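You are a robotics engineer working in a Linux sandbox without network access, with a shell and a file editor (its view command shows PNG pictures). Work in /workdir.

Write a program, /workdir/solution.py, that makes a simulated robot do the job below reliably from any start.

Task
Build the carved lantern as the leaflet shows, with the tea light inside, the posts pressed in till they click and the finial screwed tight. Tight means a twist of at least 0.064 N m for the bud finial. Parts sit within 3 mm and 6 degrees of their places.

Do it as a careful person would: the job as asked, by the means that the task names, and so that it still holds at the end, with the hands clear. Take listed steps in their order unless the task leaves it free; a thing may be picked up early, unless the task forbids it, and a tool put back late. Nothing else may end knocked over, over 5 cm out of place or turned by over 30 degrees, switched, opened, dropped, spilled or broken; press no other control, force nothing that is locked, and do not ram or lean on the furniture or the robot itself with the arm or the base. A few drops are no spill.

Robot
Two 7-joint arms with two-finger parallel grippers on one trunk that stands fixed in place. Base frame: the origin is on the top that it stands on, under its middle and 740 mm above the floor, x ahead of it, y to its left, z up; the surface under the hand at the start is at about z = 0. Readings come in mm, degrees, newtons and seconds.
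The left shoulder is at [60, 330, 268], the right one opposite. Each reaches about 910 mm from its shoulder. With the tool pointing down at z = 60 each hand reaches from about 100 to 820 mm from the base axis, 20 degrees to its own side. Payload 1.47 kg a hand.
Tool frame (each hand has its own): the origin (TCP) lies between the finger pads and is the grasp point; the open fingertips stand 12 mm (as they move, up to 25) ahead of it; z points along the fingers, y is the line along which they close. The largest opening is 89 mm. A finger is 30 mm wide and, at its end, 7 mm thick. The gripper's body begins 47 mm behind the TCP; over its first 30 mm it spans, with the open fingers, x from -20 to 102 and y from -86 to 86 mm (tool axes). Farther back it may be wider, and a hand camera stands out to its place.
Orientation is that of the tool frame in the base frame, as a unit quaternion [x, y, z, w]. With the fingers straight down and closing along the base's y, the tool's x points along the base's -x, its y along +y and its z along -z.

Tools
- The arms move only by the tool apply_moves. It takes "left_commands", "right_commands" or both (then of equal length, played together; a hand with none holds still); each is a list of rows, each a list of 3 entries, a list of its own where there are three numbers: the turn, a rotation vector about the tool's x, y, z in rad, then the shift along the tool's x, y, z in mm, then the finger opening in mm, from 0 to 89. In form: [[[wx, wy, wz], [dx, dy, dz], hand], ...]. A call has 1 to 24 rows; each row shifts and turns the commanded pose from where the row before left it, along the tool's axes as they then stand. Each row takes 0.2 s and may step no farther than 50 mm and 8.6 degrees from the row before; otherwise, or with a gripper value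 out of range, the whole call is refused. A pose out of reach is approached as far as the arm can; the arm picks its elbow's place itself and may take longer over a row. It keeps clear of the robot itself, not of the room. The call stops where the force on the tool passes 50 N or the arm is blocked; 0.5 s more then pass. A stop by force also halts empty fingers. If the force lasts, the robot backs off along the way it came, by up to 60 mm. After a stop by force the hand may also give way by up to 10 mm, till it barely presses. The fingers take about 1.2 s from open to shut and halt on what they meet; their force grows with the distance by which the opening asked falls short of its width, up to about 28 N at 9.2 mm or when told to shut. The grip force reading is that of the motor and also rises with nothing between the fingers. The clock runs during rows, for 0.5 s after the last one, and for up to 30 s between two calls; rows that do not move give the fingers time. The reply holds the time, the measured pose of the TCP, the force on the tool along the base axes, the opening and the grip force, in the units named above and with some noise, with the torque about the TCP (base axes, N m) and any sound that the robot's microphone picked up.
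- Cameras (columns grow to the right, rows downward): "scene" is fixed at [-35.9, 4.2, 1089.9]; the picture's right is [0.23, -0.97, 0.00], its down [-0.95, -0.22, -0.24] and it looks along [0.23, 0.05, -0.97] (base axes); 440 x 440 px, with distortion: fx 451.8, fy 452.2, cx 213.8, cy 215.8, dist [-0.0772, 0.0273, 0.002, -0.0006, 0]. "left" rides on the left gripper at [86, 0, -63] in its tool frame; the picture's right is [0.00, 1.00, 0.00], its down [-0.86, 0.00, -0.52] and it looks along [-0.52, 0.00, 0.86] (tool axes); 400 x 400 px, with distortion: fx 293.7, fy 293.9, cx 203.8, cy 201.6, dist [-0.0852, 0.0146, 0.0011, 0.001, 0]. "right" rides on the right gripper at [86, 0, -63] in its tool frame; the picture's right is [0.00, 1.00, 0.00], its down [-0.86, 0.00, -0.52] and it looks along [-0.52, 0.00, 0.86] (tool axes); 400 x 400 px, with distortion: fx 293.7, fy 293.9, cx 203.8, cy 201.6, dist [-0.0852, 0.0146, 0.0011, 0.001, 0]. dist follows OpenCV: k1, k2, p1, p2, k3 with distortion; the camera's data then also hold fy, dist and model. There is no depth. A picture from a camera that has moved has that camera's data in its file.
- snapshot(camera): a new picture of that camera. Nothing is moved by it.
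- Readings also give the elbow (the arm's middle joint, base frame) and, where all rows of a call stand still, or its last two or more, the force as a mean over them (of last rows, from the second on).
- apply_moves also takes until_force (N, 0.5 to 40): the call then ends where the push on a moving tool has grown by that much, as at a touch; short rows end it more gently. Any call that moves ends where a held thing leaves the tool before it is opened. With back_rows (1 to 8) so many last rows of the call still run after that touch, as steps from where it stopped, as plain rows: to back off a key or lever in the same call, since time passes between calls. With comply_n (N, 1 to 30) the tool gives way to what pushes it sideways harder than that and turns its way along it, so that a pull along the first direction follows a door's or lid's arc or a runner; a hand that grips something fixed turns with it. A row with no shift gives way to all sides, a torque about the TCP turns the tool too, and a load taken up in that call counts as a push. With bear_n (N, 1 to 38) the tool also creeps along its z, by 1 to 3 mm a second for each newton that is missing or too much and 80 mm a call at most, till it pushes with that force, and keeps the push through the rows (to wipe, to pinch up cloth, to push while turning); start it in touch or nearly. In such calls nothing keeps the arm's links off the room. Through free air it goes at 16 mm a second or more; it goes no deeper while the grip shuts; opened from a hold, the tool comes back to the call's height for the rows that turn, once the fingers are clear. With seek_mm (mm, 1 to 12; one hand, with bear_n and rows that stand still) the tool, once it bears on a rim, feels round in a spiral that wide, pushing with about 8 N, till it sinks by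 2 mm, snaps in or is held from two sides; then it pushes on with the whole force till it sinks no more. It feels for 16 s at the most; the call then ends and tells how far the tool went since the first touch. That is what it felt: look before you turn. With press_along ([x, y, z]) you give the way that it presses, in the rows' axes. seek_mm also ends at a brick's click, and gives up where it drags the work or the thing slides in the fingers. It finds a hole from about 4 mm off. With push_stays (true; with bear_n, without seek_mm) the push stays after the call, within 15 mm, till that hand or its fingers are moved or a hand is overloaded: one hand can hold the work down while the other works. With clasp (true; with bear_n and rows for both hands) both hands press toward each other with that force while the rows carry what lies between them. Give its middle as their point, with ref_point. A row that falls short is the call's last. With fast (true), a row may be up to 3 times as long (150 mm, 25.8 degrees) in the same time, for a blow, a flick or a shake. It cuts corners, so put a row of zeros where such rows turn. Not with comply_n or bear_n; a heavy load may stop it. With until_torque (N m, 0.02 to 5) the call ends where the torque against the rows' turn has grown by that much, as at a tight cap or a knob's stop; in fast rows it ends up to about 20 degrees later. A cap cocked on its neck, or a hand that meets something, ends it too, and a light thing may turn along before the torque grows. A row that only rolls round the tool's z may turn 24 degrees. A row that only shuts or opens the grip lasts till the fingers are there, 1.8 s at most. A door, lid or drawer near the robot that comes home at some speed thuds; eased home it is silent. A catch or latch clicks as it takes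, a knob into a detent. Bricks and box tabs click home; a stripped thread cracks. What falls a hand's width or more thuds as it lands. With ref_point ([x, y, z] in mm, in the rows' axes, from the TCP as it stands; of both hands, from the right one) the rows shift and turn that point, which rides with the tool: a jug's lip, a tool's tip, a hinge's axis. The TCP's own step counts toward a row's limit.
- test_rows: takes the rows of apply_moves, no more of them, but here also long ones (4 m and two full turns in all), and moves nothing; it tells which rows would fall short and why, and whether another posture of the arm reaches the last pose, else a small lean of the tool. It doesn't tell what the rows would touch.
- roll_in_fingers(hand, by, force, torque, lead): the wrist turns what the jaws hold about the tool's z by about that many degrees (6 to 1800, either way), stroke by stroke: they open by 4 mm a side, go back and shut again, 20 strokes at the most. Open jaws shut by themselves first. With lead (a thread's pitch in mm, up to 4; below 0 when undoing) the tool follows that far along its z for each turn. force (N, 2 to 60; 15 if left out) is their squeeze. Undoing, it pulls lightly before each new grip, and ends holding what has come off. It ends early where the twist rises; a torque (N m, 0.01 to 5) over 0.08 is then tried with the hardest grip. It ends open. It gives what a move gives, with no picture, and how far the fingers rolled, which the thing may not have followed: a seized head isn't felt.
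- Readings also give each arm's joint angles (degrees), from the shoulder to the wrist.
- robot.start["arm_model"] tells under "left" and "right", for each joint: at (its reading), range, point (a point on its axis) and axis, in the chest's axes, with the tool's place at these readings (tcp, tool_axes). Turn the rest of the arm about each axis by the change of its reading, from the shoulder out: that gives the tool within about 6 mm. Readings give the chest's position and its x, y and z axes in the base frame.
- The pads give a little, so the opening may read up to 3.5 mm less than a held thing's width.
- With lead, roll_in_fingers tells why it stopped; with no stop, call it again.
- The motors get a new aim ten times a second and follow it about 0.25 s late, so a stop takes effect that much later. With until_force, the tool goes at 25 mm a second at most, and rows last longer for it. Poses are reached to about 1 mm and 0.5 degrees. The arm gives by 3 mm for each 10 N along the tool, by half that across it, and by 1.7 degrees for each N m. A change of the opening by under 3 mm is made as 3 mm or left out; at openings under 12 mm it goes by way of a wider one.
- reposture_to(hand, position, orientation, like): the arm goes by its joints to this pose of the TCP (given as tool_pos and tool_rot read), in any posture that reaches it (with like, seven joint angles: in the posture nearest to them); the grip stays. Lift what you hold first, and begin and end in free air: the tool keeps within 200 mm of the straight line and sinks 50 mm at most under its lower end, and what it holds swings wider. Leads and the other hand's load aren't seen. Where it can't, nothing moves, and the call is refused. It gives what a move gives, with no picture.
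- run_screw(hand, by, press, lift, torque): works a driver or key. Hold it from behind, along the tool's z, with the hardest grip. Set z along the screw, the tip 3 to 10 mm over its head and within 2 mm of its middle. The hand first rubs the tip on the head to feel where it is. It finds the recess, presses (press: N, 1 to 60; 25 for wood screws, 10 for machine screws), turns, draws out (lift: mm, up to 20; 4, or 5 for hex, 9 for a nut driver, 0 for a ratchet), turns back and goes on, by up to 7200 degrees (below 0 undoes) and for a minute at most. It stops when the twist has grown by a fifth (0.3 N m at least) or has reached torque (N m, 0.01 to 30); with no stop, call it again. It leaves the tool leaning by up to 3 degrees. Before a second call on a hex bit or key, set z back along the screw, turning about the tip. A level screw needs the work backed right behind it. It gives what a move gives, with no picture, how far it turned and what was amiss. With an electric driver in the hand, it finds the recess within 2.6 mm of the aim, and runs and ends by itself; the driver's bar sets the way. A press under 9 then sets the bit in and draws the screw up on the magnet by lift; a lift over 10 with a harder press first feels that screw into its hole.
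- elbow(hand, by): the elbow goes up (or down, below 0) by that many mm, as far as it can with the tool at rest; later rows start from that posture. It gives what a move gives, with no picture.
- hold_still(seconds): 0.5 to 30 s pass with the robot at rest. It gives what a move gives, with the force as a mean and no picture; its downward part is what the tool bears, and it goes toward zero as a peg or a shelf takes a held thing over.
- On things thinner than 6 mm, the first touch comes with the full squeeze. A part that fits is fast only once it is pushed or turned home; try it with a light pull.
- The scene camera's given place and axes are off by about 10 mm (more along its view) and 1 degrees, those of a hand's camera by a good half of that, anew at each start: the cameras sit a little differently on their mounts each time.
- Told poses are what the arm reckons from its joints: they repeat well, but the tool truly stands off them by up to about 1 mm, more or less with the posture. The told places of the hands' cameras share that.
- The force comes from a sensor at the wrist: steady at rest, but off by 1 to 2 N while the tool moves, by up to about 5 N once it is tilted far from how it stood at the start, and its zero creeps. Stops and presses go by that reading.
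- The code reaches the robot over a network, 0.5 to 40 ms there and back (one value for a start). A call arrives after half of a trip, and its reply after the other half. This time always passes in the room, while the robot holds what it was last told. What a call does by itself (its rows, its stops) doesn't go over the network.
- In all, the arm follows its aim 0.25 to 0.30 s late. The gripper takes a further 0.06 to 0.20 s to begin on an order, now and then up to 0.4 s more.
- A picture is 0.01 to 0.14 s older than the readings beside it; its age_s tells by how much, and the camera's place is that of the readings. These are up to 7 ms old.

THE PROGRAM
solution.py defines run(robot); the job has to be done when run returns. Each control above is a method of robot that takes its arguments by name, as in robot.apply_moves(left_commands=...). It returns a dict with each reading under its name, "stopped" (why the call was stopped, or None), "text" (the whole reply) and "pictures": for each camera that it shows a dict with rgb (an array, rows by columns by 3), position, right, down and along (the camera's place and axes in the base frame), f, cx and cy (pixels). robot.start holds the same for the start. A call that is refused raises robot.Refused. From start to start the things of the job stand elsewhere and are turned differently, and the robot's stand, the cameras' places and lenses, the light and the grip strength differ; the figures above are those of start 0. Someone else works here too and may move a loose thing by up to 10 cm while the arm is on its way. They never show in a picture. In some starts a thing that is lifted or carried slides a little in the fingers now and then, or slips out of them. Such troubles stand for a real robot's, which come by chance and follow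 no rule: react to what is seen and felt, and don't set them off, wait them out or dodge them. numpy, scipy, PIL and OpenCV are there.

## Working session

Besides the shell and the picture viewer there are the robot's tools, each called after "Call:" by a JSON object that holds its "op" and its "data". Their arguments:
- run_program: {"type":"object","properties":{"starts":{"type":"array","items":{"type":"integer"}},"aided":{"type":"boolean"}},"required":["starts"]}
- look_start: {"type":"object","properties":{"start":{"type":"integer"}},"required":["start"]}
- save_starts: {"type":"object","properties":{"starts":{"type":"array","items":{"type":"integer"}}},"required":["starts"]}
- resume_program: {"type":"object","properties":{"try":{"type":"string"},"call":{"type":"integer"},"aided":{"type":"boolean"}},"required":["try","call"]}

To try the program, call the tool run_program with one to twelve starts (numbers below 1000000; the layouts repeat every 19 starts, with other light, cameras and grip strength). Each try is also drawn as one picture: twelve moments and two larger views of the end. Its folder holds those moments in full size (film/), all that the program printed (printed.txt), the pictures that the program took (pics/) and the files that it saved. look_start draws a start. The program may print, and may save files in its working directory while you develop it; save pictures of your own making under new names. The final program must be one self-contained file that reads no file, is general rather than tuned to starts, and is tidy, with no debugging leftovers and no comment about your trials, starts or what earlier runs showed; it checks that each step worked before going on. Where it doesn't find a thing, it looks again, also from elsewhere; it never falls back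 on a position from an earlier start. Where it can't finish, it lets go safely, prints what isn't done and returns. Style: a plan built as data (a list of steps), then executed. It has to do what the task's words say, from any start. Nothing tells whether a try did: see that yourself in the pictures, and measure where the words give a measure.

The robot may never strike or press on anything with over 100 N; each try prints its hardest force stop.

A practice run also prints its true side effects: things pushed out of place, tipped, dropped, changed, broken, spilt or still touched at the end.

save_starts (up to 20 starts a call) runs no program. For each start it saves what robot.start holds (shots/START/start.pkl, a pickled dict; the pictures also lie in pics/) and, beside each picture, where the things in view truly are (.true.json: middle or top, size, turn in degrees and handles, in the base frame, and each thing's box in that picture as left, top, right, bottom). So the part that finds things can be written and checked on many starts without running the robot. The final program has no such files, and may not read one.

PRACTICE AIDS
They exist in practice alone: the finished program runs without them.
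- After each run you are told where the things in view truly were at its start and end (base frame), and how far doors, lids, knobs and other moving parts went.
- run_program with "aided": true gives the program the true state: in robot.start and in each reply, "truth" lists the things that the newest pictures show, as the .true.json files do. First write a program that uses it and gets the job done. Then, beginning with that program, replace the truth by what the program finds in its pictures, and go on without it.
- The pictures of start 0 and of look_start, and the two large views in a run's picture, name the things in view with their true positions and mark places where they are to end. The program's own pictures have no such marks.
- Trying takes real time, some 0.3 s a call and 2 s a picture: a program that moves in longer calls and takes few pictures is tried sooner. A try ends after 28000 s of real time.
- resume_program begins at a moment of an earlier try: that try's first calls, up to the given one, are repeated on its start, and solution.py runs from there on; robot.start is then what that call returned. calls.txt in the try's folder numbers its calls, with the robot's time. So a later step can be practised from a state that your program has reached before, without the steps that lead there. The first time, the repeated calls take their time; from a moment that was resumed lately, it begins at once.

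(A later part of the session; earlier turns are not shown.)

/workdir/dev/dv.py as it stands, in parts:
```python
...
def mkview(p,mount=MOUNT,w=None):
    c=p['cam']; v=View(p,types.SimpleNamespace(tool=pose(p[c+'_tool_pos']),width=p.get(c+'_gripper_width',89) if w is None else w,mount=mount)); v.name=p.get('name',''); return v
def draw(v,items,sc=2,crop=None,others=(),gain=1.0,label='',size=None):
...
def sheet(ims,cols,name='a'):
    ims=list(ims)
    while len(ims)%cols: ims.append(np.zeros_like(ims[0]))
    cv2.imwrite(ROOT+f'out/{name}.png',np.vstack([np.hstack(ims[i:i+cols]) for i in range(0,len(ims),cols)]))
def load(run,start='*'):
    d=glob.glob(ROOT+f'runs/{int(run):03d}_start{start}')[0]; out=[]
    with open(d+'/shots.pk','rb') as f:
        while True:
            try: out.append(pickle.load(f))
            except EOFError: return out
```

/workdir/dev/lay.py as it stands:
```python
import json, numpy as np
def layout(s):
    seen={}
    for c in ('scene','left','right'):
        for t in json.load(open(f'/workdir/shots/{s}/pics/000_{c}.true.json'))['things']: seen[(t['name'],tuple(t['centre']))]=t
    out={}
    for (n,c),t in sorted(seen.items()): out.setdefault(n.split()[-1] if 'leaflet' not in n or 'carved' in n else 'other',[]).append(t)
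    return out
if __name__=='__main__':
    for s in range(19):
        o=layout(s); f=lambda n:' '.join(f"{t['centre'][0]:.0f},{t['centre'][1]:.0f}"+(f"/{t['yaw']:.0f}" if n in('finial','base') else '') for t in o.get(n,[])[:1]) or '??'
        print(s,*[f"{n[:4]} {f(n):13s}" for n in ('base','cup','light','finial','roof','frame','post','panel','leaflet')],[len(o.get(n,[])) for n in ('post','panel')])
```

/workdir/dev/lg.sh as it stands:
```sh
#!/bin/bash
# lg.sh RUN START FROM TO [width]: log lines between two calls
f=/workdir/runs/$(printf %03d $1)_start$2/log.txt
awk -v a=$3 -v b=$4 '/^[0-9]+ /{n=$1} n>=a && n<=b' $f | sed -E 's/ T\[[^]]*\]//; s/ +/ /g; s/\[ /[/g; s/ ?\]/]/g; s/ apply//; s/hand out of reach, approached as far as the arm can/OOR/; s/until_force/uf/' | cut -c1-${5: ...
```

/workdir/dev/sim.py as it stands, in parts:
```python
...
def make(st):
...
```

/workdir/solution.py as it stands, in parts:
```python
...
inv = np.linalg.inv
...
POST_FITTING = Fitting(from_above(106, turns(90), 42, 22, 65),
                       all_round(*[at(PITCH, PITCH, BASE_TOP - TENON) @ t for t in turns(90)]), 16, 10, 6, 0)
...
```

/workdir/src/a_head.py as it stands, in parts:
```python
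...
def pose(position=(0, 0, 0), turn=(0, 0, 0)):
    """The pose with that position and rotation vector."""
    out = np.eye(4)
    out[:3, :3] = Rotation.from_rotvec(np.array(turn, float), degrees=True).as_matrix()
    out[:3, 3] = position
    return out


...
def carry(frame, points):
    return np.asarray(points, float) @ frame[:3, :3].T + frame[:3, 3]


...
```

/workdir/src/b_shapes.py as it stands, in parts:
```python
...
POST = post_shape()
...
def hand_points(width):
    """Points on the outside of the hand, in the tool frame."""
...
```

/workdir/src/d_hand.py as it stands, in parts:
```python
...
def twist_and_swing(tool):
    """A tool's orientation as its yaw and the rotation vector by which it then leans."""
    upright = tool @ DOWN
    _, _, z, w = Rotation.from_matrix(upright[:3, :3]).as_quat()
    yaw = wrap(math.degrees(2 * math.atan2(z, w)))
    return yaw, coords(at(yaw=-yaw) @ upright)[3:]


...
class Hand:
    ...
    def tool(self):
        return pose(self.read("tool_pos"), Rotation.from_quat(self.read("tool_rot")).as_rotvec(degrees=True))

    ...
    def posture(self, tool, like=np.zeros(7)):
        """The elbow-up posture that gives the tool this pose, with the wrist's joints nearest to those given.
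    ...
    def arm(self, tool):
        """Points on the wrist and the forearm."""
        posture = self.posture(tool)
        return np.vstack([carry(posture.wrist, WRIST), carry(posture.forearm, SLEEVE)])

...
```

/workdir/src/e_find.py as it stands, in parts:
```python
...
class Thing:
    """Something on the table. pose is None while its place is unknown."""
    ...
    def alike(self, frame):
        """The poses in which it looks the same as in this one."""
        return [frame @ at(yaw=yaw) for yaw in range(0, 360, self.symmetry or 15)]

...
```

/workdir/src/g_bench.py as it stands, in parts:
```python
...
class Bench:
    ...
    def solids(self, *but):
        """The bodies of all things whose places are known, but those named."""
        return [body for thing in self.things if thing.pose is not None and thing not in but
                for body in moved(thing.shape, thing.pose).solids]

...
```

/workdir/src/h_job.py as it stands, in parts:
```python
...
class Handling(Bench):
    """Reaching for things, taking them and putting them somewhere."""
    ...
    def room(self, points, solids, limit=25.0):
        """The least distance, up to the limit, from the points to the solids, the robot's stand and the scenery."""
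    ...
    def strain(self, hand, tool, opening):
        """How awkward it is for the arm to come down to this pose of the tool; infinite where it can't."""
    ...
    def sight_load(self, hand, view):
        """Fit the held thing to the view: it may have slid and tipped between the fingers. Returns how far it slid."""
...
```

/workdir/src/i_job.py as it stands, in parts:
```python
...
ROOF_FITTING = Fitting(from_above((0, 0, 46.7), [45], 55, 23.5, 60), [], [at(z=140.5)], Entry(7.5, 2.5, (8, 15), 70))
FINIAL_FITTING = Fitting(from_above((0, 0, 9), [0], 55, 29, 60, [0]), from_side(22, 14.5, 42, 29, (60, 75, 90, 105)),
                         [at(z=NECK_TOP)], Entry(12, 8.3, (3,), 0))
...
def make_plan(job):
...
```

```bash
cd /workdir; grep -E "^choose|^find finial" runs/020_start1/log.txt | head -8; dev/lg.sh 20 1 126 157 120 | grep -E "^[0-9]+ t" | sed -n '2,4p;12,14p'; sed -i 's/(60, 75, 90, 105))/(45, 60, 75, 90, 105, 120))/' src/i_job.py; cd dev; cat > k3.py <<'E'
from sim import *
j=make(int(sys.argv[1])); t=j.finial
for h in j.hands:
  for g in FINIAL_FITTING.spare:
    for f in t.alike(t.pose):
        T=f@g.pose
        if abs(T[2,1])<0.01 and T[2,2]<-0.45:
            p=h.posture(T); so=j.solids(t); pts=carry(T,hand_points(42))
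            print(h.side,np.round(twist_and_swing(T)[0]),twist_and_swing(T)[1][:2].round(),p.joints[4:].round(),round(p.span),round(j.strain(h,T,42),1),'hand',round(j.room(pts,so)),'z',pts[:,2].min().round(1),'arm',round(j.room(h.arm(T),so)))
E
python3 k3.py 1
```

```text
find finial [508.52 312.08  14.5  113.21 -25.5  113.21] 0.95 2.02 0.27
choose cup left 6.96 [421. -39. -96.] [359. -59.  14.]
choose tea light right 5.91 [256.  77.  13.] [399.  62.  -2.]
choose finial left 12.89 [471.  -3. -23.] [723. -60.  30.]
choose finial right 12.69 [369.   4. -34.] [430. -19. -11.]
choose post left 1.81 [241. -45.  45.] [316. -67.   8.]
choose post left 2.06 [324. -32.  32.] [409. -52.  -7.]
choose post left 1.09 [281. -37. -53.] [318. -50.  -9.]
127 t180.5 l [536.2 320.6 85.] y154.6 [14.83 -0.43] F[-0.2, 0.3, -0.2] w42.0 g0.0 J7 -48.4 el526 
129 t181.3 l [535. 318.2 77.7] y154.5 [14.93 -0.39] F[0.0, -0.1, -0.1] w42.0 g0.0 J7 -48.7 el525 
130 t183.7 l [529.8 307.8 33.] y154.5 [15.01 0.33] F[-0.2, -0.1, 0.1] w42.0 g0.0 J7 -52.2 el512 {'uf': 5} 
140 t201.2 l [427.7 -283.5 79.5] y150.0 [14.9 0.31] F[0.0, -0.3, -0.4] w42.3 g0.0 J7 13.9 el394 
141 t206.9 l [532.4 322.7 328.9] y-167.5 [7.18 0.25] F[-0.2, -0.1, -0.5] w42.3 g0.0 J7 10.0 el563 
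142 t210.4 l [251.2 559.4 329.1] y-129.8 [0.05 0.1] F[0.2, 0.2, 0.1] w42.3 g0.1 J7 27.3 el501 
left 155.0 [ -0. -45.] [-11.  98. -12.] 594 inf hand -32 z -9.2 arm -46
left 155.0 [  0. -30.] [ -9.  75. -12.] 528 5.7 hand -25 z 2.4 arm -33
left 155.0 [ -0. -15.] [ -6.  54. -15.] 459 3.0 hand -14 z 2.5 arm -18
left 155.0 [-0. -0.] [ -1.  32. -21.] 392 0.6 hand -4 z 4.5 arm 12
left 155.0 [-0. 15.] [ 25.  11. -45.] 337 2.4 hand 1 z 2.5 arm 25
left 155.0 [-0. 30.] [-68. -21.  30.] 329 inf hand 6 z 2.4 arm 25
left -25.0 [-0. 45.] [-11.  98. 168.] 594 inf hand -32 z 2.2 arm -46
left -25.0 [-0. 30.] [ -9.  75. 168.] 528 inf hand -25 z 2.4 arm -33
left -25.0 [-0. 15.] [ -6.  54. 165.] 459 inf hand -14 z 2.5 arm -18
left -25.0 [-0. -0.] [ -1.  32. 159.] 392 inf hand -4 z 4.5 arm 12
left -25.0 [ -0. -15.] [ 25.  11. 135.] 337 inf hand 1 z 2.5 arm 25
left -25.0 [ -0. -30.] [104.   9.  60.] 352 7.2 hand 6 z 2.4 arm 25
right 155.0 [ -0. -45.] [40. 95. 60.] 775 inf hand -32 z -9.2 arm -44
right 155.0 [  0. -30.] [28. 88. 63.] 750 inf hand -25 z 2.4 arm -48
right 155.0 [ -0. -15.] [15. 82. 69.] 728 inf hand -14 z 2.5 arm -39
right 155.0 [-0. -0.] [ 0. 78. 78.] 711 inf hand -4 z 4.5 arm 5
right 155.0 [-0. 15.] [-15.  76.  84.] 701 inf hand 1 z 2.5 arm 25
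right 155.0 [-0. 30.] [-30.  76.  93.] 696 inf hand 6 z 2.4 arm 25
right -25.0 [-0. 45.] [  40.   95. -120.] 775 inf hand -32 z 2.2 arm -44
right -25.0 [-0. 30.] [  28.   88. -117.] 750 inf hand -25 z 2.4 arm -48
right -25.0 [-0. 15.] [  15.   82. -111.] 728 inf hand -14 z 2.5 arm -39
right -25.0 [-0. -0.] [   0.   78. -102.] 711 inf hand -4 z 4.5 arm 5
right -25.0 [ -0. -15.] [-15.  76. -96.] 701 inf hand 1 z 2.5 arm 25
right -25.0 [ -0. -30.] [-30.  76. -87.] 696 inf hand 6 z 2.4 arm 25
```

```bash
cd /workdir; sed -i 's/from_side(22, 14.5, 42, 29, (45, 60, 75, 90, 105, 120)),/from_side(22, 14.5, 42, 29, (60, 75, 90, 105, 120)) + from_side(22, 7, 42, 29, (90,)),/' src/i_job.py; cd dev; cat > k4.py <<'E'
from sim import *
j=make(int(sys.argv[1]))
for step in make_plan(j):
    step.action(*step.arguments)
    if 'post in' in step.text: print([None if p.pose is None else p.pose[:2,3].round().tolist() for p in j.posts], j.log[-2:])
E
python3 k4.py 1
```

```text
plan cup left 4.51 [ 38.  12.  -0. 139.  -1.  28.  -9.] [ 59.  -0.   0. 152.  -0.  29.  -0.]
plan tea light right 4.33 [ 78. -16.  -0. 172.   3.  24. -18.] [ 62.   4.   0. 143.   1.  33.   0.]
plan finial left 34.79 [ -3.  23.  -0. 122.  17.  44. -39.] [62. 66. -0. 47. -0. 67.  3.]
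plan finial right 19.84 [ -9.  12.   0. 140.  30.  52.  27.] [ -8.  45.   0. 156. -20. -80.  -9.]
plan finial right 1.1 [  4.  16.   0. 133.   1.  31.   3.] [ 62. -14.  -0. 129.   1.  64.   0.]
plan post left 0.99 [ 31. -18.   0. 156.  -1.  42.  33.] [ 67. -20.   0. 157.  -1.  43.   9.]
[[231.0, 160.0], [283.0, 160.0], [184.0, 39.0], [387.0, 160.0]] ['posL18', '>L40']
plan post left 0.49 [ 27.  -9.   0. 147.  -2.  41.  30.] [ 49. -20.   0. 157.  -3.  43.  -6.]
[[231.0, 160.0], [283.0, 160.0], [184.0, 39.0], [263.0, 86.0]] ['posL39', '>L20']
plan post left 3.07 [ 45. -39.   0. 170.  -0.  48.  45.] [ 52.  -2.   0. 139.  -1.  43.  -6.]
[[310.0, 7.0], [283.0, 160.0], [184.0, 39.0], [263.0, 86.0]] ['posL8', '>L40']
plan post left 1.18 [ 37. -28.   0. 164.  -2.  44. -51.] [ 65.  -2.   0. 139.  -3.  43.   9.]
[[310.0, 7.0], [231.0, -40.0], [184.0, 39.0], [263.0, 86.0]] ['posL14', '>L20']
plan panel right 3.57 [ 35. -13.  -0. 155.   2.  38. -57.] [ 56.  -8.  -0. 145.   1.  42.  24.]
plan panel right 0.9 [ 30.  -4.  -0. 146.   0.  38. -60.] [ 66. -11.  -0. 148.   2.  42. -57.]
plan panel right 3.23 [ 41. -22.  -0. 163.   2.  39. -51.] [ 67.   1.   0. 136.   0.  43.  36.]
plan panel left 1.87 [ 70.  16.  -0. 120.  -2.  44. -18.] [ 51. -10.   0. 148.  -2.  42.  -6.]
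plan top frame left 2.81 [76. 43. -0. 89. -1. 48. 93.] [ 51. -16.   0. 145.  -1.  51.  -6.]
plan roof left 0.94 [  4. -29.   0. 173.  -3.  36. -39.] [ 59. -20.   0. 140.  -0.  60. -45.]
plan finial right 2.97 [  4.  16.   0. 133.   1.  31.   3.] [ 62. -14.  -0. 129.   1.  64.   0.]
```

```bash
cd /workdir/dev; cat > k5.py <<'E'
import os; os.environ['OPENBLAS_NUM_THREADS']='1'
from dv import *
P=load(20,3); ims=[]
for i in (41,47,51,52,53,55,59):
    p=P[i]; v=mkview(p,p['mount']); h=v.hand; h.load=Thing('post',POST); h.held=inv(POST_FITTING.grips[0].pose)
    t0=time.time(); s=Handling.sight_load(None,h,v); print(i,'slid',round(s,1),round(time.time()-t0,1),'s')
    ims.append(draw(v,[(POST,v.tool@h.held)],1.0,label=f'#{i}'))
sheet(ims,4)
E
python3 k5.py
```

```text
load   follow [-0.37  0.22 -0.49 -0.02  0.12  0.06] 0.91 118 | [-0.02  0.25 -0.78 -0.03  0.07  0.07] 0.93 121 
   slide 13.0 [-0.48  0.11  3.42  0.   -0.15  0.93] 0.59 82
   slide 26.0 [-0.67  0.04 16.09 -0.04  0.23  1.02] 0.52 78
   slide 39.0 [ 0.44  0.29 30.57  0.09 -2.61  0.27] 0.46 75
41 slid 0.7 0.4 s
load   follow [-0.29  0.19 -0.32  0.06  0.01  0.02] 0.92 120 | [-0.18  0.2  -0.43  0.06 -0.06  0.02] 0.92 121 
   slide 13.0 [-0.53  0.12  3.75  0.22 -0.95  0.57] 0.63 87
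   slide 26.0 [ 1.51  0.32 18.67  0.27 -2.43 -0.05] 0.46 78
   slide 39.0 [ 0.75  0.3  31.66  0.47 -5.58 -0.21] 0.41 70
47 slid 0.5 0.3 s
load   follow [-0.15  0.17 -0.15 -0.07  0.    0.03] 0.39 51 | [ 3.06  0.04 -2.98  0.04 -8.29  0.01] 0.5 66 
   slide 13.0 [-1.83 -0.02 20.04  0.16 -6.66  0.29] 0.61 94
   slide 26.0 [-1.13  0.15 25.8   0.4  -8.71  0.18] 0.86 137
   slide 39.0 [-3.7  -0.16 29.5   0.06 -5.02  0.54] 0.64 101
51 slid 25.8 0.3 s
load   follow [-0.17  0.14 -0.16 -0.03 -0.    0.02] 0.3 39 | [ 0.25  0.02  6.79  0.09 -9.61  0.  ] 0.66 101 SHIFT
   slide 13.0 [  1.38   0.24   5.99   0.49 -10.08  -0.02] 0.8 132
   slide 26.0 [-1.87 -0.09 17.03  0.27 -8.43  0.52] 0.52 79
   slide 39.0 [-3.42 -0.03 32.28  0.43 -8.87  0.38] 0.44 72
52 slid 6.2 0.3 s
load   follow [-0.07  0.11 -0.02 -0.02 -0.02  0.02] 0.28 37 | [ 3.01  0.19  7.78 -0.04 -7.01  0.03] 0.52 80 SHIFT
   slide 13.0 [ 2.06  0.15  7.54  0.   -9.72  0.12] 0.52 80
   slide 26.0 [-4.45 -0.02 17.72 -0.33 -1.96 -0.53] 0.44 69
   slide 39.0 [-5.21 -0.31 31.67 -0.06 -9.37  1.14] 0.36 61
53 slid 8.3 0.3 s
load   follow [-0.18  0.01 -0.07 -0.01 -0.06  0.01] 0.36 47 | [ 4.98  0.01  8.43  0.01 -5.91  0.01] 0.42 70 
   slide 13.0 [ 3.78  0.16  8.1  -0.73 -9.84  0.22] 0.47 79
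   slide 26.0 [-4.69 -0.12 17.52 -0.99  0.39 -0.23] 0.35 59
   slide 39.0 [-5.2   0.1  34.32 -0.97 -4.   -0.2 ] 0.33 53
55 slid 8.9 0.4 s
load   follow [-0.06  0.21 -0.08 -0.17 -0.02  0.05] 0.48 63 | [ 1.31  0.18  0.99 -0.15 -1.92  0.04] 0.51 71 
   slide 13.0 [ 1.    0.18 17.31 -0.4  -1.52  0.14] 0.83 131
   slide 26.0 [ 1.    0.18 17.31 -0.4  -1.52  0.14] 0.83 131
   slide 39.0 [ 0.69  0.21 30.72 -0.2  -4.71  0.44] 0.48 77
59 slid 17.3 0.3 s
```

View /workdir/out/a.png

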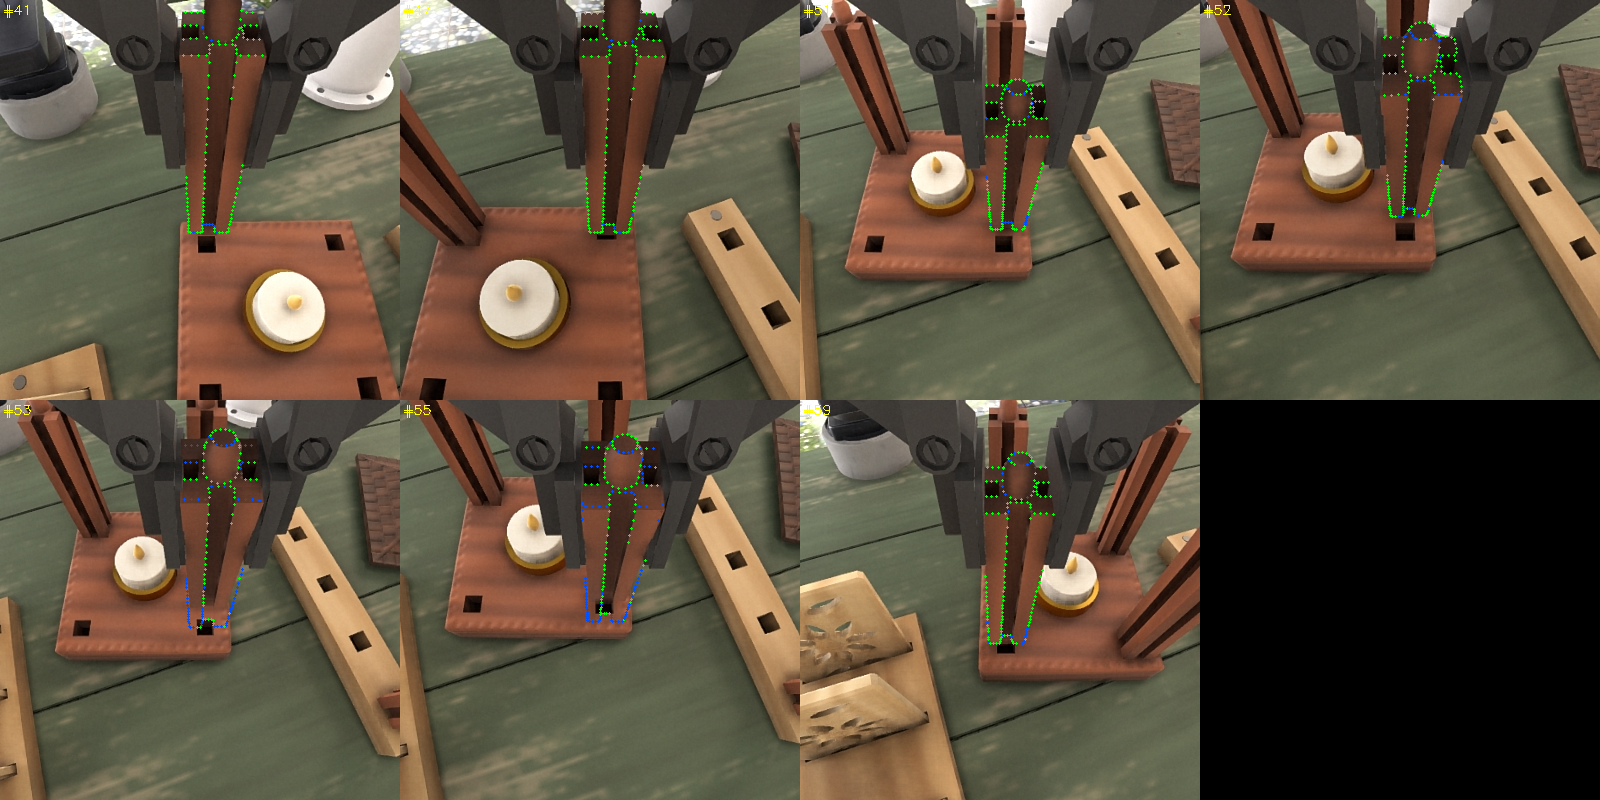

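```bash
cd /workdir; ls; ls src dev; wc -l src/*
```

```text
bak
dev
out
pics
runs
shots
solution.py
src
start0
dev:
ba0.py
build.py
c1.py
chk.py
corr0.npy
dv.py
full.py
ik.py
j1.py
k1.py
k2.py
k3.py
k4.py
k5.py
lay.py
lg.sh
lib0.py
lib1.py
m1.py
m2.py
m3.py
mont.py
overview.py
rec.py
shapefit.py
sim.py
t1.py
t2.py
t3.py
t4.py
t5.py
t6.py
t7.py
v0.py
x1.py
x2.py
x3.py
x4.py
x5.py
x6.py

src:
a_head.py
b_shapes.py
c_view.py
d_hand.py
e_find.py
f_calib.py
g_bench.py
h_job.py
i_job.py
   98 src/a_head.py
  172 src/b_shapes.py
  196 src/c_view.py
  269 src/d_hand.py
  140 src/e_find.py
   65 src/f_calib.py
  148 src/g_bench.py
  323 src/h_job.py
  220 src/i_job.py
 1631 total
```

```bash
cd /workdir; cat src/a_head.py src/b_shapes.py src/c_view.py
```

```text
"""Build the carved lantern: cup, tea light, posts, panels, top frame, roof and finial.

Lengths are in mm, angles in degrees, forces in N. A pose is a 4 x 4 matrix.
"""
import contextlib
import functools
import itertools
import math
from collections import defaultdict, namedtuple

import cv2
import numpy as np
from scipy.optimize import least_squares
from scipy.spatial import ConvexHull
from scipy.spatial.transform import Rotation


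class Failed(Exception):
    """A step did not work."""


class NoWay(Failed):
    """Neither hand has the room or the reach for something."""


class Moved(Failed):
    """A thing is not where it was last seen."""

    def __init__(self, thing):
        super().__init__(f"the {thing.name} is not where it was")
        self.thing = thing


# ---------------------------------------------------------------- poses

def pose(position=(0, 0, 0), turn=(0, 0, 0)):
    """The pose with that position and rotation vector."""
    out = np.eye(4)
    out[:3, :3] = Rotation.from_rotvec(np.array(turn, float), degrees=True).as_matrix()
    out[:3, 3] = position
    return out


def at(x=0.0, y=0.0, z=0.0, yaw=0.0):
    return pose((x, y, z), (0, 0, yaw))


def pitched(angle):
    return pose(turn=(0, angle, 0))


def placed(frame, position):
    """The same orientation at another position."""
    out = frame.copy()
    out[:3, 3] = position
    return out


def along(position, y, z):
    """The pose with that position and those axes."""
    return np.vstack([np.c_[np.cross(y, z), y, z, position], (0, 0, 0, 1)])


def carry(frame, points):
    return np.asarray(points, float) @ frame[:3, :3].T + frame[:3, 3]


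def coords(frame):
    """Position and rotation vector of a pose, as six numbers."""
    return np.r_[frame[:3, 3], Rotation.from_matrix(frame[:3, :3]).as_rotvec(degrees=True)]


def yaw_of(frame):
    return math.degrees(math.atan2(frame[1, 0], frame[0, 0]))


def lean_of(frame):
    return math.degrees(math.acos(np.clip(frame[2, 2], -1, 1)))


def wrap(angle, period=360.0):
    return (angle + period / 2) % period - period / 2


def unit(vectors):
    return vectors / np.maximum(np.linalg.norm(vectors, axis=-1, keepdims=True), 1e-9)


def steps(limit, step):
    """Evenly spaced values from -limit to limit."""
    count = int(round(limit / step))
    return np.arange(-count, count + 1) * step


inv = np.linalg.inv
norm = np.linalg.norm
DOWN = pitched(180)


# ---------------------------------------------------------------- shapes of the parts

# edges: rows of point, tangent, the two faces' normals and a flag for a sharp crease.
# solids: convex bodies, each as rows of plane equations.
Shape = namedtuple("Shape", "edges solids")


def joined(*shapes):
    return Shape(np.vstack([s.edges for s in shapes]), [b for s in shapes for b in s.solids])


def moved(shape, frame):
    turn = frame[:3, :3].T
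    e = shape.edges
    edges = np.c_[carry(frame, e[:, :3]), e[:, 3:6] @ turn, e[:, 6:9] @ turn, e[:, 9:12] @ turn, e[:, 12]]
    back = inv(frame)
    return Shape(edges, [planes @ back for planes in shape.solids])


def fourfold(shape):
    return joined(*[moved(shape, at(yaw=90 * k)) for k in range(4)])


def solid(points):
    """A convex body that hides what is behind it and has no edges of its own."""
    planes = ConvexHull(np.reshape(points, (-1, 3))).equations
    return Shape(np.zeros((0, 13)), [np.unique(planes.round(5), axis=0)])


def block(xs, ys, zs):
    return solid(list(itertools.product(xs, ys, zs)))


def edge_samples(start, end, first, second, spacing):
    count = max(1, int(round(norm(end - start) / spacing)))
    shares = (np.arange(count)[:, None] + 0.5) / count
    tail = np.r_[unit(end - start), first, second, first @ second < 0.6]
    return np.c_[start + shares * (end - start), np.tile(tail, (count, 1))]


def loft(rings, spacing=4.0, convex=True):
    """The body through anticlockwise rings of corners, listed from the bottom up."""
    rings = np.array(rings, float)
    ahead = np.roll(rings, -1, axis=1)
    faces = unit(np.cross(ahead[1:] - rings[:-1], rings[1:] - ahead[:-1]))
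    cap = np.tile([0.0, 0.0, 1.0], (1, rings.shape[1], 1))
    layers = np.concatenate([-cap, faces, cap])
    edges = []
    for k, i in np.ndindex(rings.shape[:2]):
        edges.append(edge_samples(rings[k, i], ahead[k, i], layers[k, i], layers[k + 1, i], spacing))
        if k + 1 < len(rings):
            edges.append(edge_samples(rings[k, i], rings[k + 1, i], faces[k, i - 1], faces[k, i], spacing))
    return Shape(np.vstack(edges), solid(rings).solids if convex else [])


def oblong(half_x, half_y, z):
    return [(half_x, half_y, z), (-half_x, half_y, z), (-half_x, -half_y, z), (half_x, -half_y, z)]


def circle(radius, z, count=24):
    turns = np.arange(count) * 2 * np.pi / count
    return np.c_[radius * np.cos(turns), radius * np.sin(turns), np.full(count, z)]


def squared(*profile, spacing=4.0):
    return loft([oblong(half, half, z) for half, z in profile], spacing)


def turned(*profile, count=24):
    return loft([circle(radius, z, count) for radius, z in profile], 2.5)


def opening(ring, spacing=2.5):
    """The rim of a hole in a level face."""
    ring = np.array(ring, float)
    up = np.array([0.0, 0.0, 1.0])
    edges = [edge_samples(a, b, up, unit(np.cross(up, b - a)), spacing)
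             for a, b in zip(ring, np.roll(ring, -1, axis=0))]
    return Shape(np.vstack(edges), [])


PITCH = 46.0            # from the lantern's middle to a post's axis, along either side
BASE_TOP = 26.0
TENON = 16.0
SHOULDER = 124.0        # above a post's foot
POST_LENGTH = 135.0
PANEL_HEIGHT = 106.0
FRAME_TOP = 14.0
SPIGOT = 7.5
NECK_FOOT, NECK_TOP, STUD_TOP = 45.0, 65.5, 77.0
RACK_TOP = 22.0
POST_FOOT, PANEL_FOOT = 6.0, 4.0        # in their racks
RACK_SLOTS = (-78.0, -26.0, 26.0, 78.0)


def post_shape():
    corner = [(11, 3.5), (11, 11), (3.5, 11), (3.5, 6), (-3.5, 6)]
    outline = np.vstack([carry(at(yaw=90 * k), [(x, y, 0) for x, y in corner]) for k in range(4)])
    body = loft([outline + (0, 0, TENON), outline + (0, 0, SHOULDER)], convex=False)
    level = np.abs(body.edges[:, 5]) < 0.5
    outer = np.abs(body.edges[:, :2]).max(axis=1) > 10
    ends = loft([outline + (0, 0, TENON), outline + (0, 0, SHOULDER)], 1.8, convex=False).edges
    edges = np.vstack([body.edges[outer & ~level], ends[np.abs(ends[:, 5]) < 0.5]])
    return joined(Shape(edges, []), fourfold(block((3.5, 11), (3.5, 11), (TENON, SHOULDER))),
                  block((-6, 6), (-6, 6), (0, SHOULDER)),
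                  turned((5, SHOULDER), (5, POST_LENGTH - 4), (3.3, POST_LENGTH), count=16))


def panel_shape():
    """Its faces look along x."""
    top = PANEL_HEIGHT
    rings = [oblong(3, half, z) for half, z in ((36, 0), (39, 3), (39, top - 3), (36, top))]
    coarse, fine = loft(rings, 3.5), loft(rings, 0.8).edges
    return joined(coarse, Shape(fine[np.abs(fine[:, 3]) > 0.9], []))


MORTISES = fourfold(moved(opening(oblong(6.15, 6.15, BASE_TOP), 1.8), at(PITCH, PITCH)))
BASE = joined(squared((65, 0), (65, 23), (62, BASE_TOP), spacing=7), MORTISES)
FRAME = joined(loft([oblong(61, 61, 0), oblong(61, 61, FRAME_TOP)], convex=False),
               opening(oblong(31.5, 31.5, FRAME_TOP)), fourfold(block((31.5, 61), (-61, 61), (0, FRAME_TOP))),
               fourfold(moved(opening(circle(5.3, FRAME_TOP, 16)), at(PITCH, PITCH))))
STUD = turned((3, NECK_TOP), (3, STUD_TOP - 1.5), (2, STUD_TOP), count=16)
ROOF = joined(squared((71.3, SPIGOT), (71.3, 13)), solid([oblong(62, 62, 13), oblong(12, 12, NECK_FOOT - 2)]),
              turned((11.8, NECK_FOOT), (11.8, NECK_TOP)), STUD)
CUP = joined(turned((24, 0), (24, 18), count=36), opening(circle(19.7, 18, 36)))
LIGHT = joined(turned((19, 0), (19, 20), count=36), turned((2, 20), (3.5, 26), (0.5, 37), count=12))
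FINIAL = joined(turned((12, 0), (12, 14)),
                turned((12.8, 14), (14.5, 19), (14.5, 25), (12, 32), (7.9, 38), (0.5, 45)))
POST = post_shape()
PANEL = panel_shape()
POST_RACK = loft([oblong(104, 18, 0), oblong(104, 18, RACK_TOP)])
PANEL_RACK = loft([oblong(104, 47, 0), oblong(104, 47, RACK_TOP)])


def fingertip(width):
    """How far the fingertips stand ahead of the tool's origin at that opening."""
    return float(np.interp(width, (0, 22, 38, 50, 70, 89), (24.7, 25.3, 24.4, 22.8, 18.4, 12.3)))


def finger_shape(width):
    tip, half = fingertip(width), width / 2
    finger = joined(block((-16, 16), (half - 0.3, half + 10), (tip - 62, tip + 1)),
                    block((-19, 19), (half + 5, half + 34), (-60, tip - 30)))
    return joined(finger, moved(finger, at(yaw=180)))


def cloud(xs, ys, zs, spacing=9.0):
    """Points on the surface of a box."""
    axes = [np.linspace(low, high, 1 + math.ceil(abs(high - low) / spacing)) for low, high in (xs, ys, zs)]
    points = np.array(list(itertools.product(*axes)))
    return points[((points == points.min(axis=0)) | (points == points.max(axis=0))).any(axis=1)]


# The wrist's centre lies this far behind the tool's origin and this far off its axis.
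WRIST_BACK, WRIST_ASIDE = 247.0, 76.0
WRIST = np.vstack([circle(50, y, 16)[:, (0, 2, 1)] for y in steps(80, 16)] + [cloud((-116, -40), (-44, 44), (-45, 50), 18)])
SLEEVE = np.vstack([circle(50, -z, 12) for z in range(60, 350, 30)])
PALM = np.vstack([circle(39, -z, 20) for z in range(77, 200, 15)]
                 + [cloud((66, 102), (-16, 16), (-82, -47)), cloud((-20, 20), (-38, 38), (-77, -47))])


@functools.cache
def hand_points(width):
    """Points on the outside of the hand, in the tool frame."""
    tip, half = fingertip(width), width / 2
    finger = np.vstack([cloud((-15, 15), (half, half + 8), (tip - 40, tip)),
                        cloud((-8, 8), (half + 8, half + 13), (tip - 40, tip - 14)),
                        cloud((-19, 19), (half + 4, half + 18), (-77, tip - 38)),
                        cloud((-11, 11), (half + 18, half + 28), (tip - 52, tip - 44)),
                        cloud((-13, 13), (half + 18, half + 42), (-77, tip - 52))])
    return np.vstack([finger, finger * (1, -1, 1), PALM])

# ---------------------------------------------------------------- pictures and model fitting

# The hand camera's nominal pose in the tool frame.
MOUNT = placed(pitched(-31.06) @ at(yaw=90), (86, 0, -63))


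class View:
    """A picture of a hand camera, with the pose of the tool that it rode on."""

    def __init__(self, picture, hand):
        self.rgb = np.asarray(picture["rgb"], np.float32)
        self.focal = np.array([picture["f"], picture["fy"]])
        self.middle = np.array([picture["cx"], picture["cy"]])
        self.dist = np.asarray(picture["dist"], float)
        told = np.eye(4)
        told[:3, :3] = Rotation.from_matrix(
            np.column_stack([picture["right"], picture["down"], picture["along"]])).as_matrix()
        self.hand = hand
        self.tool = placed(told @ inv(MOUNT), hand.tool[:3, 3])
        self.fingers = moved(finger_shape(hand.width), self.tool).solids
        smooth = cv2.GaussianBlur(self.rgb, (0, 0), 1.0)
        scale = 8 * (cv2.GaussianBlur(self.rgb.mean(axis=2), (0, 0), 2.5) + 25)[..., None]
        gx, gy = cv2.Sobel(smooth, -1, 1, 0) / scale, cv2.Sobel(smooth, -1, 0, 1) / scale
        self.tensor = np.stack([(gx * gx).sum(2), 2 * (gx * gy).sum(2), (gy * gy).sum(2)], axis=-1)

    @property
    def camera(self):
        return self.tool @ self.hand.mount

    @property
    def eye(self):
        return self.camera[:3, 3]

    def project(self, points):
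        local = (points - self.eye) @ self.camera[:3, :3]
        depth = np.maximum(local[..., 2], 1e-3)
        x, y = np.clip(local[..., 0] / depth, -1.5, 1.5), np.clip(local[..., 1] / depth, -1.5, 1.5)
        k1, k2, p1, p2, k3 = self.dist
        r2 = x * x + y * y
        radial = 1 + r2 * (k1 + r2 * (k2 + r2 * k3))
        bent = [x * radial + 2 * p1 * x * y + p2 * (r2 + 2 * x * x),
                y * radial + 2 * p2 * x * y + p1 * (r2 + 2 * y * y)]
        return np.stack(bent, axis=-1) * self.focal + self.middle

    def on_level(self, pixels, z):
        """Where the rays through these pixels meet the level z."""
        matrix = np.array([[self.focal[0], 0, self.middle[0]], [0, self.focal[1], self.middle[1]], [0, 0, 1]])
        flat = cv2.undistortPoints(np.reshape(pixels, (-1, 1, 2)).astype(float), matrix, self.dist)[:, 0]
        rays = np.c_[flat, np.ones(len(flat))] @ self.camera[:3, :3].T
        return self.eye + rays * ((z - self.eye[2]) / rays[:, 2:])

    def inside(self, pixels, margin=4):
        size = np.array(self.rgb.shape[1::-1])
        return ((pixels > margin) & (pixels < size - 1 - margin)).all(axis=-1)

    def hidden(self, points, solids, grow=0.0):
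        """Which of the points lie behind one of the solids, grown by that much."""
        rays = self.eye - points
        out = np.zeros(len(points), bool)
        for planes in solids:
            gap = points @ planes[:, :3].T + planes[:, 3] - grow
            rate = rays @ planes[:, :3].T
            cross = -gap / np.where(np.abs(rate) < 1e-9, 1e-9, rate)
            enter = np.where(rate < 0, cross, 0).max(axis=1).clip(min=0)
            out |= enter < np.where(rate >= 0, cross, 1).min(axis=1).clip(max=1)
        return out

    def visible(self, shape, frame, others):
        """The edge samples of the shape that show at that pose."""
        world = moved(shape, frame)
        e = world.edges
        rays = unit(self.eye - e[:, :3])
        first, second = (e[:, 6:9] * rays).sum(1), (e[:, 9:12] * rays).sum(1)
        keep = (first * second < 0) | ((e[:, 12] > 0) & (np.minimum(first, second) > 0.12))
        keep &= self.inside(self.project(e[:, :3])) & (np.abs((e[:, 3:6] * rays).sum(1)) < 0.985)
        index = np.flatnonzero(keep)
        points = e[index, :3]
        lost = self.hidden(points, world.solids, -0.2) | self.hidden(points, self.fingers)
        lost |= self.hidden(points + 2 * rays[index], others, 0.6)
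        return shape.edges[index[~lost]]

    def traces(self, edges, frames):
        """Pixels and picture normals of edge samples, for one pose or a stack of them."""
        turn = np.swapaxes(frames[..., :3, :3], -1, -2)
        points = edges[:, :3] @ turn + frames[..., None, :3, 3]
        pixels = self.project(points)
        tangents = unit(self.project(points + edges[:, 3:6] @ turn) - pixels)
        return pixels, tangents[..., ::-1] * (-1, 1)

    def support(self, edges, frames):
        """How well the picture's edges agree with the samples, summed for each pose."""
        pixels, normals = self.traces(edges, frames)
        cells = np.clip(np.rint(pixels).astype(int), 0, np.array(self.rgb.shape[1::-1]) - 1)
        xx, xy, yy = np.moveaxis(self.tensor[cells[..., 1], cells[..., 0]], -1, 0)
        nx, ny = normals[..., 0], normals[..., 1]
        across = np.maximum(xx * nx * nx + xy * nx * ny + yy * ny * ny, 0)
        strength = np.sqrt(across) - np.sqrt(np.maximum(xx + yy - across, 0))
        return (np.tanh(strength.clip(min=0) / 0.1) * self.inside(pixels)).sum(axis=-1)

    def nearest_edges(self, pixels, normals, span):
        """Offset along each normal to the picture's edge, and that edge's contrast."""
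        offsets = steps(span + 1.5, 0.5)
        tangents = normals[:, ::-1] * (1, -1)
        profile = 0
        for side in (-0.8, 0.0, 0.8):
            spots = (pixels + side * tangents)[:, None] + offsets[:, None] * normals[:, None]
            profile += cv2.remap(self.rgb, spots.astype(np.float32), None, cv2.INTER_CUBIC,
                                 borderMode=cv2.BORDER_REPLICATE) / 3
        slope = norm(profile[:, 3:] - profile[:, :-3], axis=2)
        places = (offsets[3:] + offsets[:-3])[1:-1] / 2
        before, here, after = slope[:, :-2], slope[:, 1:-1], slope[:, 2:]
        peaks = here * (here >= before) * (here > after)
        best = (peaks * np.exp(-0.5 * (places / (0.7 * span)) ** 2)).argmax(axis=1)
        pick = np.arange(len(best)), best
        bend = np.minimum(before[pick] - 2 * here[pick] + after[pick], -1e-6)
        shift = places[best] + 0.5 * np.clip(0.5 * (before[pick] - after[pick]) / bend, -0.5, 0.5)
        return shift, peaks[pick] / (profile.mean(axis=(1, 2)) + 25)


# score: the share of the visible edge samples that the pictures confirm; count: how many those are.
Fit = namedtuple("Fit", "pose score count information")
INDEPENDENT_SAMPLES = 25        # neighbouring samples err alike, so more than these add nothing


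def nudges(grid, pivot):
    """A stack of small motions about the pivot: all combinations of the six coordinates' values."""
    values = np.array(list(itertools.product(*[np.atleast_1d(v) for v in grid])), float)
    out = np.tile(np.eye(4), (len(values), 1, 1))
    out[:, :3, :3] = Rotation.from_rotvec(values[:, 3:], degrees=True).as_matrix()
    out[:, :3, 3] = values[:, :3] + pivot - out[:, :3, :3] @ np.asarray(pivot, float)
    return out


def search(views, shape, frame, grid, others=(), pivot=(0, 0, 0)):
    """The pose on a grid round this one at which the shape's edges show best."""
    frames = frame @ nudges(grid, pivot)
    total = np.zeros(len(frames))
    for view in views:
        edges = view.visible(shape, frame, others)
        edges = edges[::1 + len(edges) // 220]
        for start in range(0, len(frames), 1000):
            total[start:start + 1000] += view.support(edges, frames[start:start + 1000])
    return frames[total.argmax()] if total.any() else frame


def refine(views, shape, frame, slack, others=(), pivot=(0, 0, 0), prior=None):
    """Fit the shape's edges to the pictures. slack: how far each coordinate may be off the prior."""
    slack = np.array(slack, float)
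    free = np.flatnonzero(slack)
    centre = pose(pivot)
    start = (frame if prior is None else prior) @ centre
    state = coords(inv(start) @ frame @ centre)
    state[slack == 0] = 0

    def current(values):
        return start @ pose(values[:3], values[3:]) @ inv(centre)

    good, information = np.zeros(0, bool), np.zeros((len(free), len(free)))
    for span in (4.0, 3.0, 2.0, 1.5):
        gaps, slopes, contrasts = [], [], []
        now = current(state)
        probes = [current(state + 0.01 * np.eye(6)[k]) for k in free]
        for view in views:
            edges = view.visible(shape, now, others)
            if len(edges):
                pixels, normals = view.traces(edges, now)
                gap, contrast = view.nearest_edges(pixels, normals, span)
                shifts = [view.project(carry(probe, edges[:, :3])) - pixels for probe in probes]
                slopes.append(np.column_stack([(shift * normals).sum(1) / 0.01 for shift in shifts]))
                gaps.append(gap)
                contrasts.append(contrast)
        if not gaps:
            break
        gap, slope, contrast = np.concatenate(gaps), np.vstack(slopes), np.concatenate(contrasts)
        trust = np.clip((contrast - 0.04) / 0.16, 0, 1)
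        trust *= 2 * min(1.0, INDEPENDENT_SAMPLES / max(trust.sum(), 1.0))
        change = np.zeros(len(free))
        for width in span * np.array([0.8, 0.5, 0.35, 0.25, 0.25]):
            weight = trust / (1 + ((gap - slope @ change) / width) ** 2) ** 2
            information = slope.T @ (slope * weight[:, None])
            change = np.linalg.solve(information + np.diag(slack[free] ** -2.0),
                                     slope.T @ (weight * gap) - state[free] / slack[free] ** 2)
        state[free] += change
        good = (np.abs(gap - slope @ change) < 0.8) & (contrast > 0.08)
    return Fit(current(state), good.mean() if len(good) else 0.0, int(good.sum()), information)


def follow(views, shape, frame, slack, grid, others=()):
    """Fit a shape that has most likely stayed where it was, but may have moved as far as the grid reaches."""
    stayed = refine(views, shape, frame, slack, others)
    loose = [limit if np.ndim(values) == 0 else 3.0 for limit, values in zip(slack, grid)]
    shifted = refine(views, shape, search(views, shape, frame, grid, others), loose, others)
    margin = min(0.15, 0.03 + 0.03 * norm(coords(inv(stayed.pose) @ shifted.pose)))
    print("   follow", coords(inv(frame) @ stayed.pose), round(stayed.score, 2), stayed.count, "|", coords(inv(frame) @ shifted.pose), round(shifted.score, 2), shifted.count, "SHIFT" * bool(shifted.score > stayed.score + margin))  # dev
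    return shifted if shifted.score > stayed.score + margin else stayed
```

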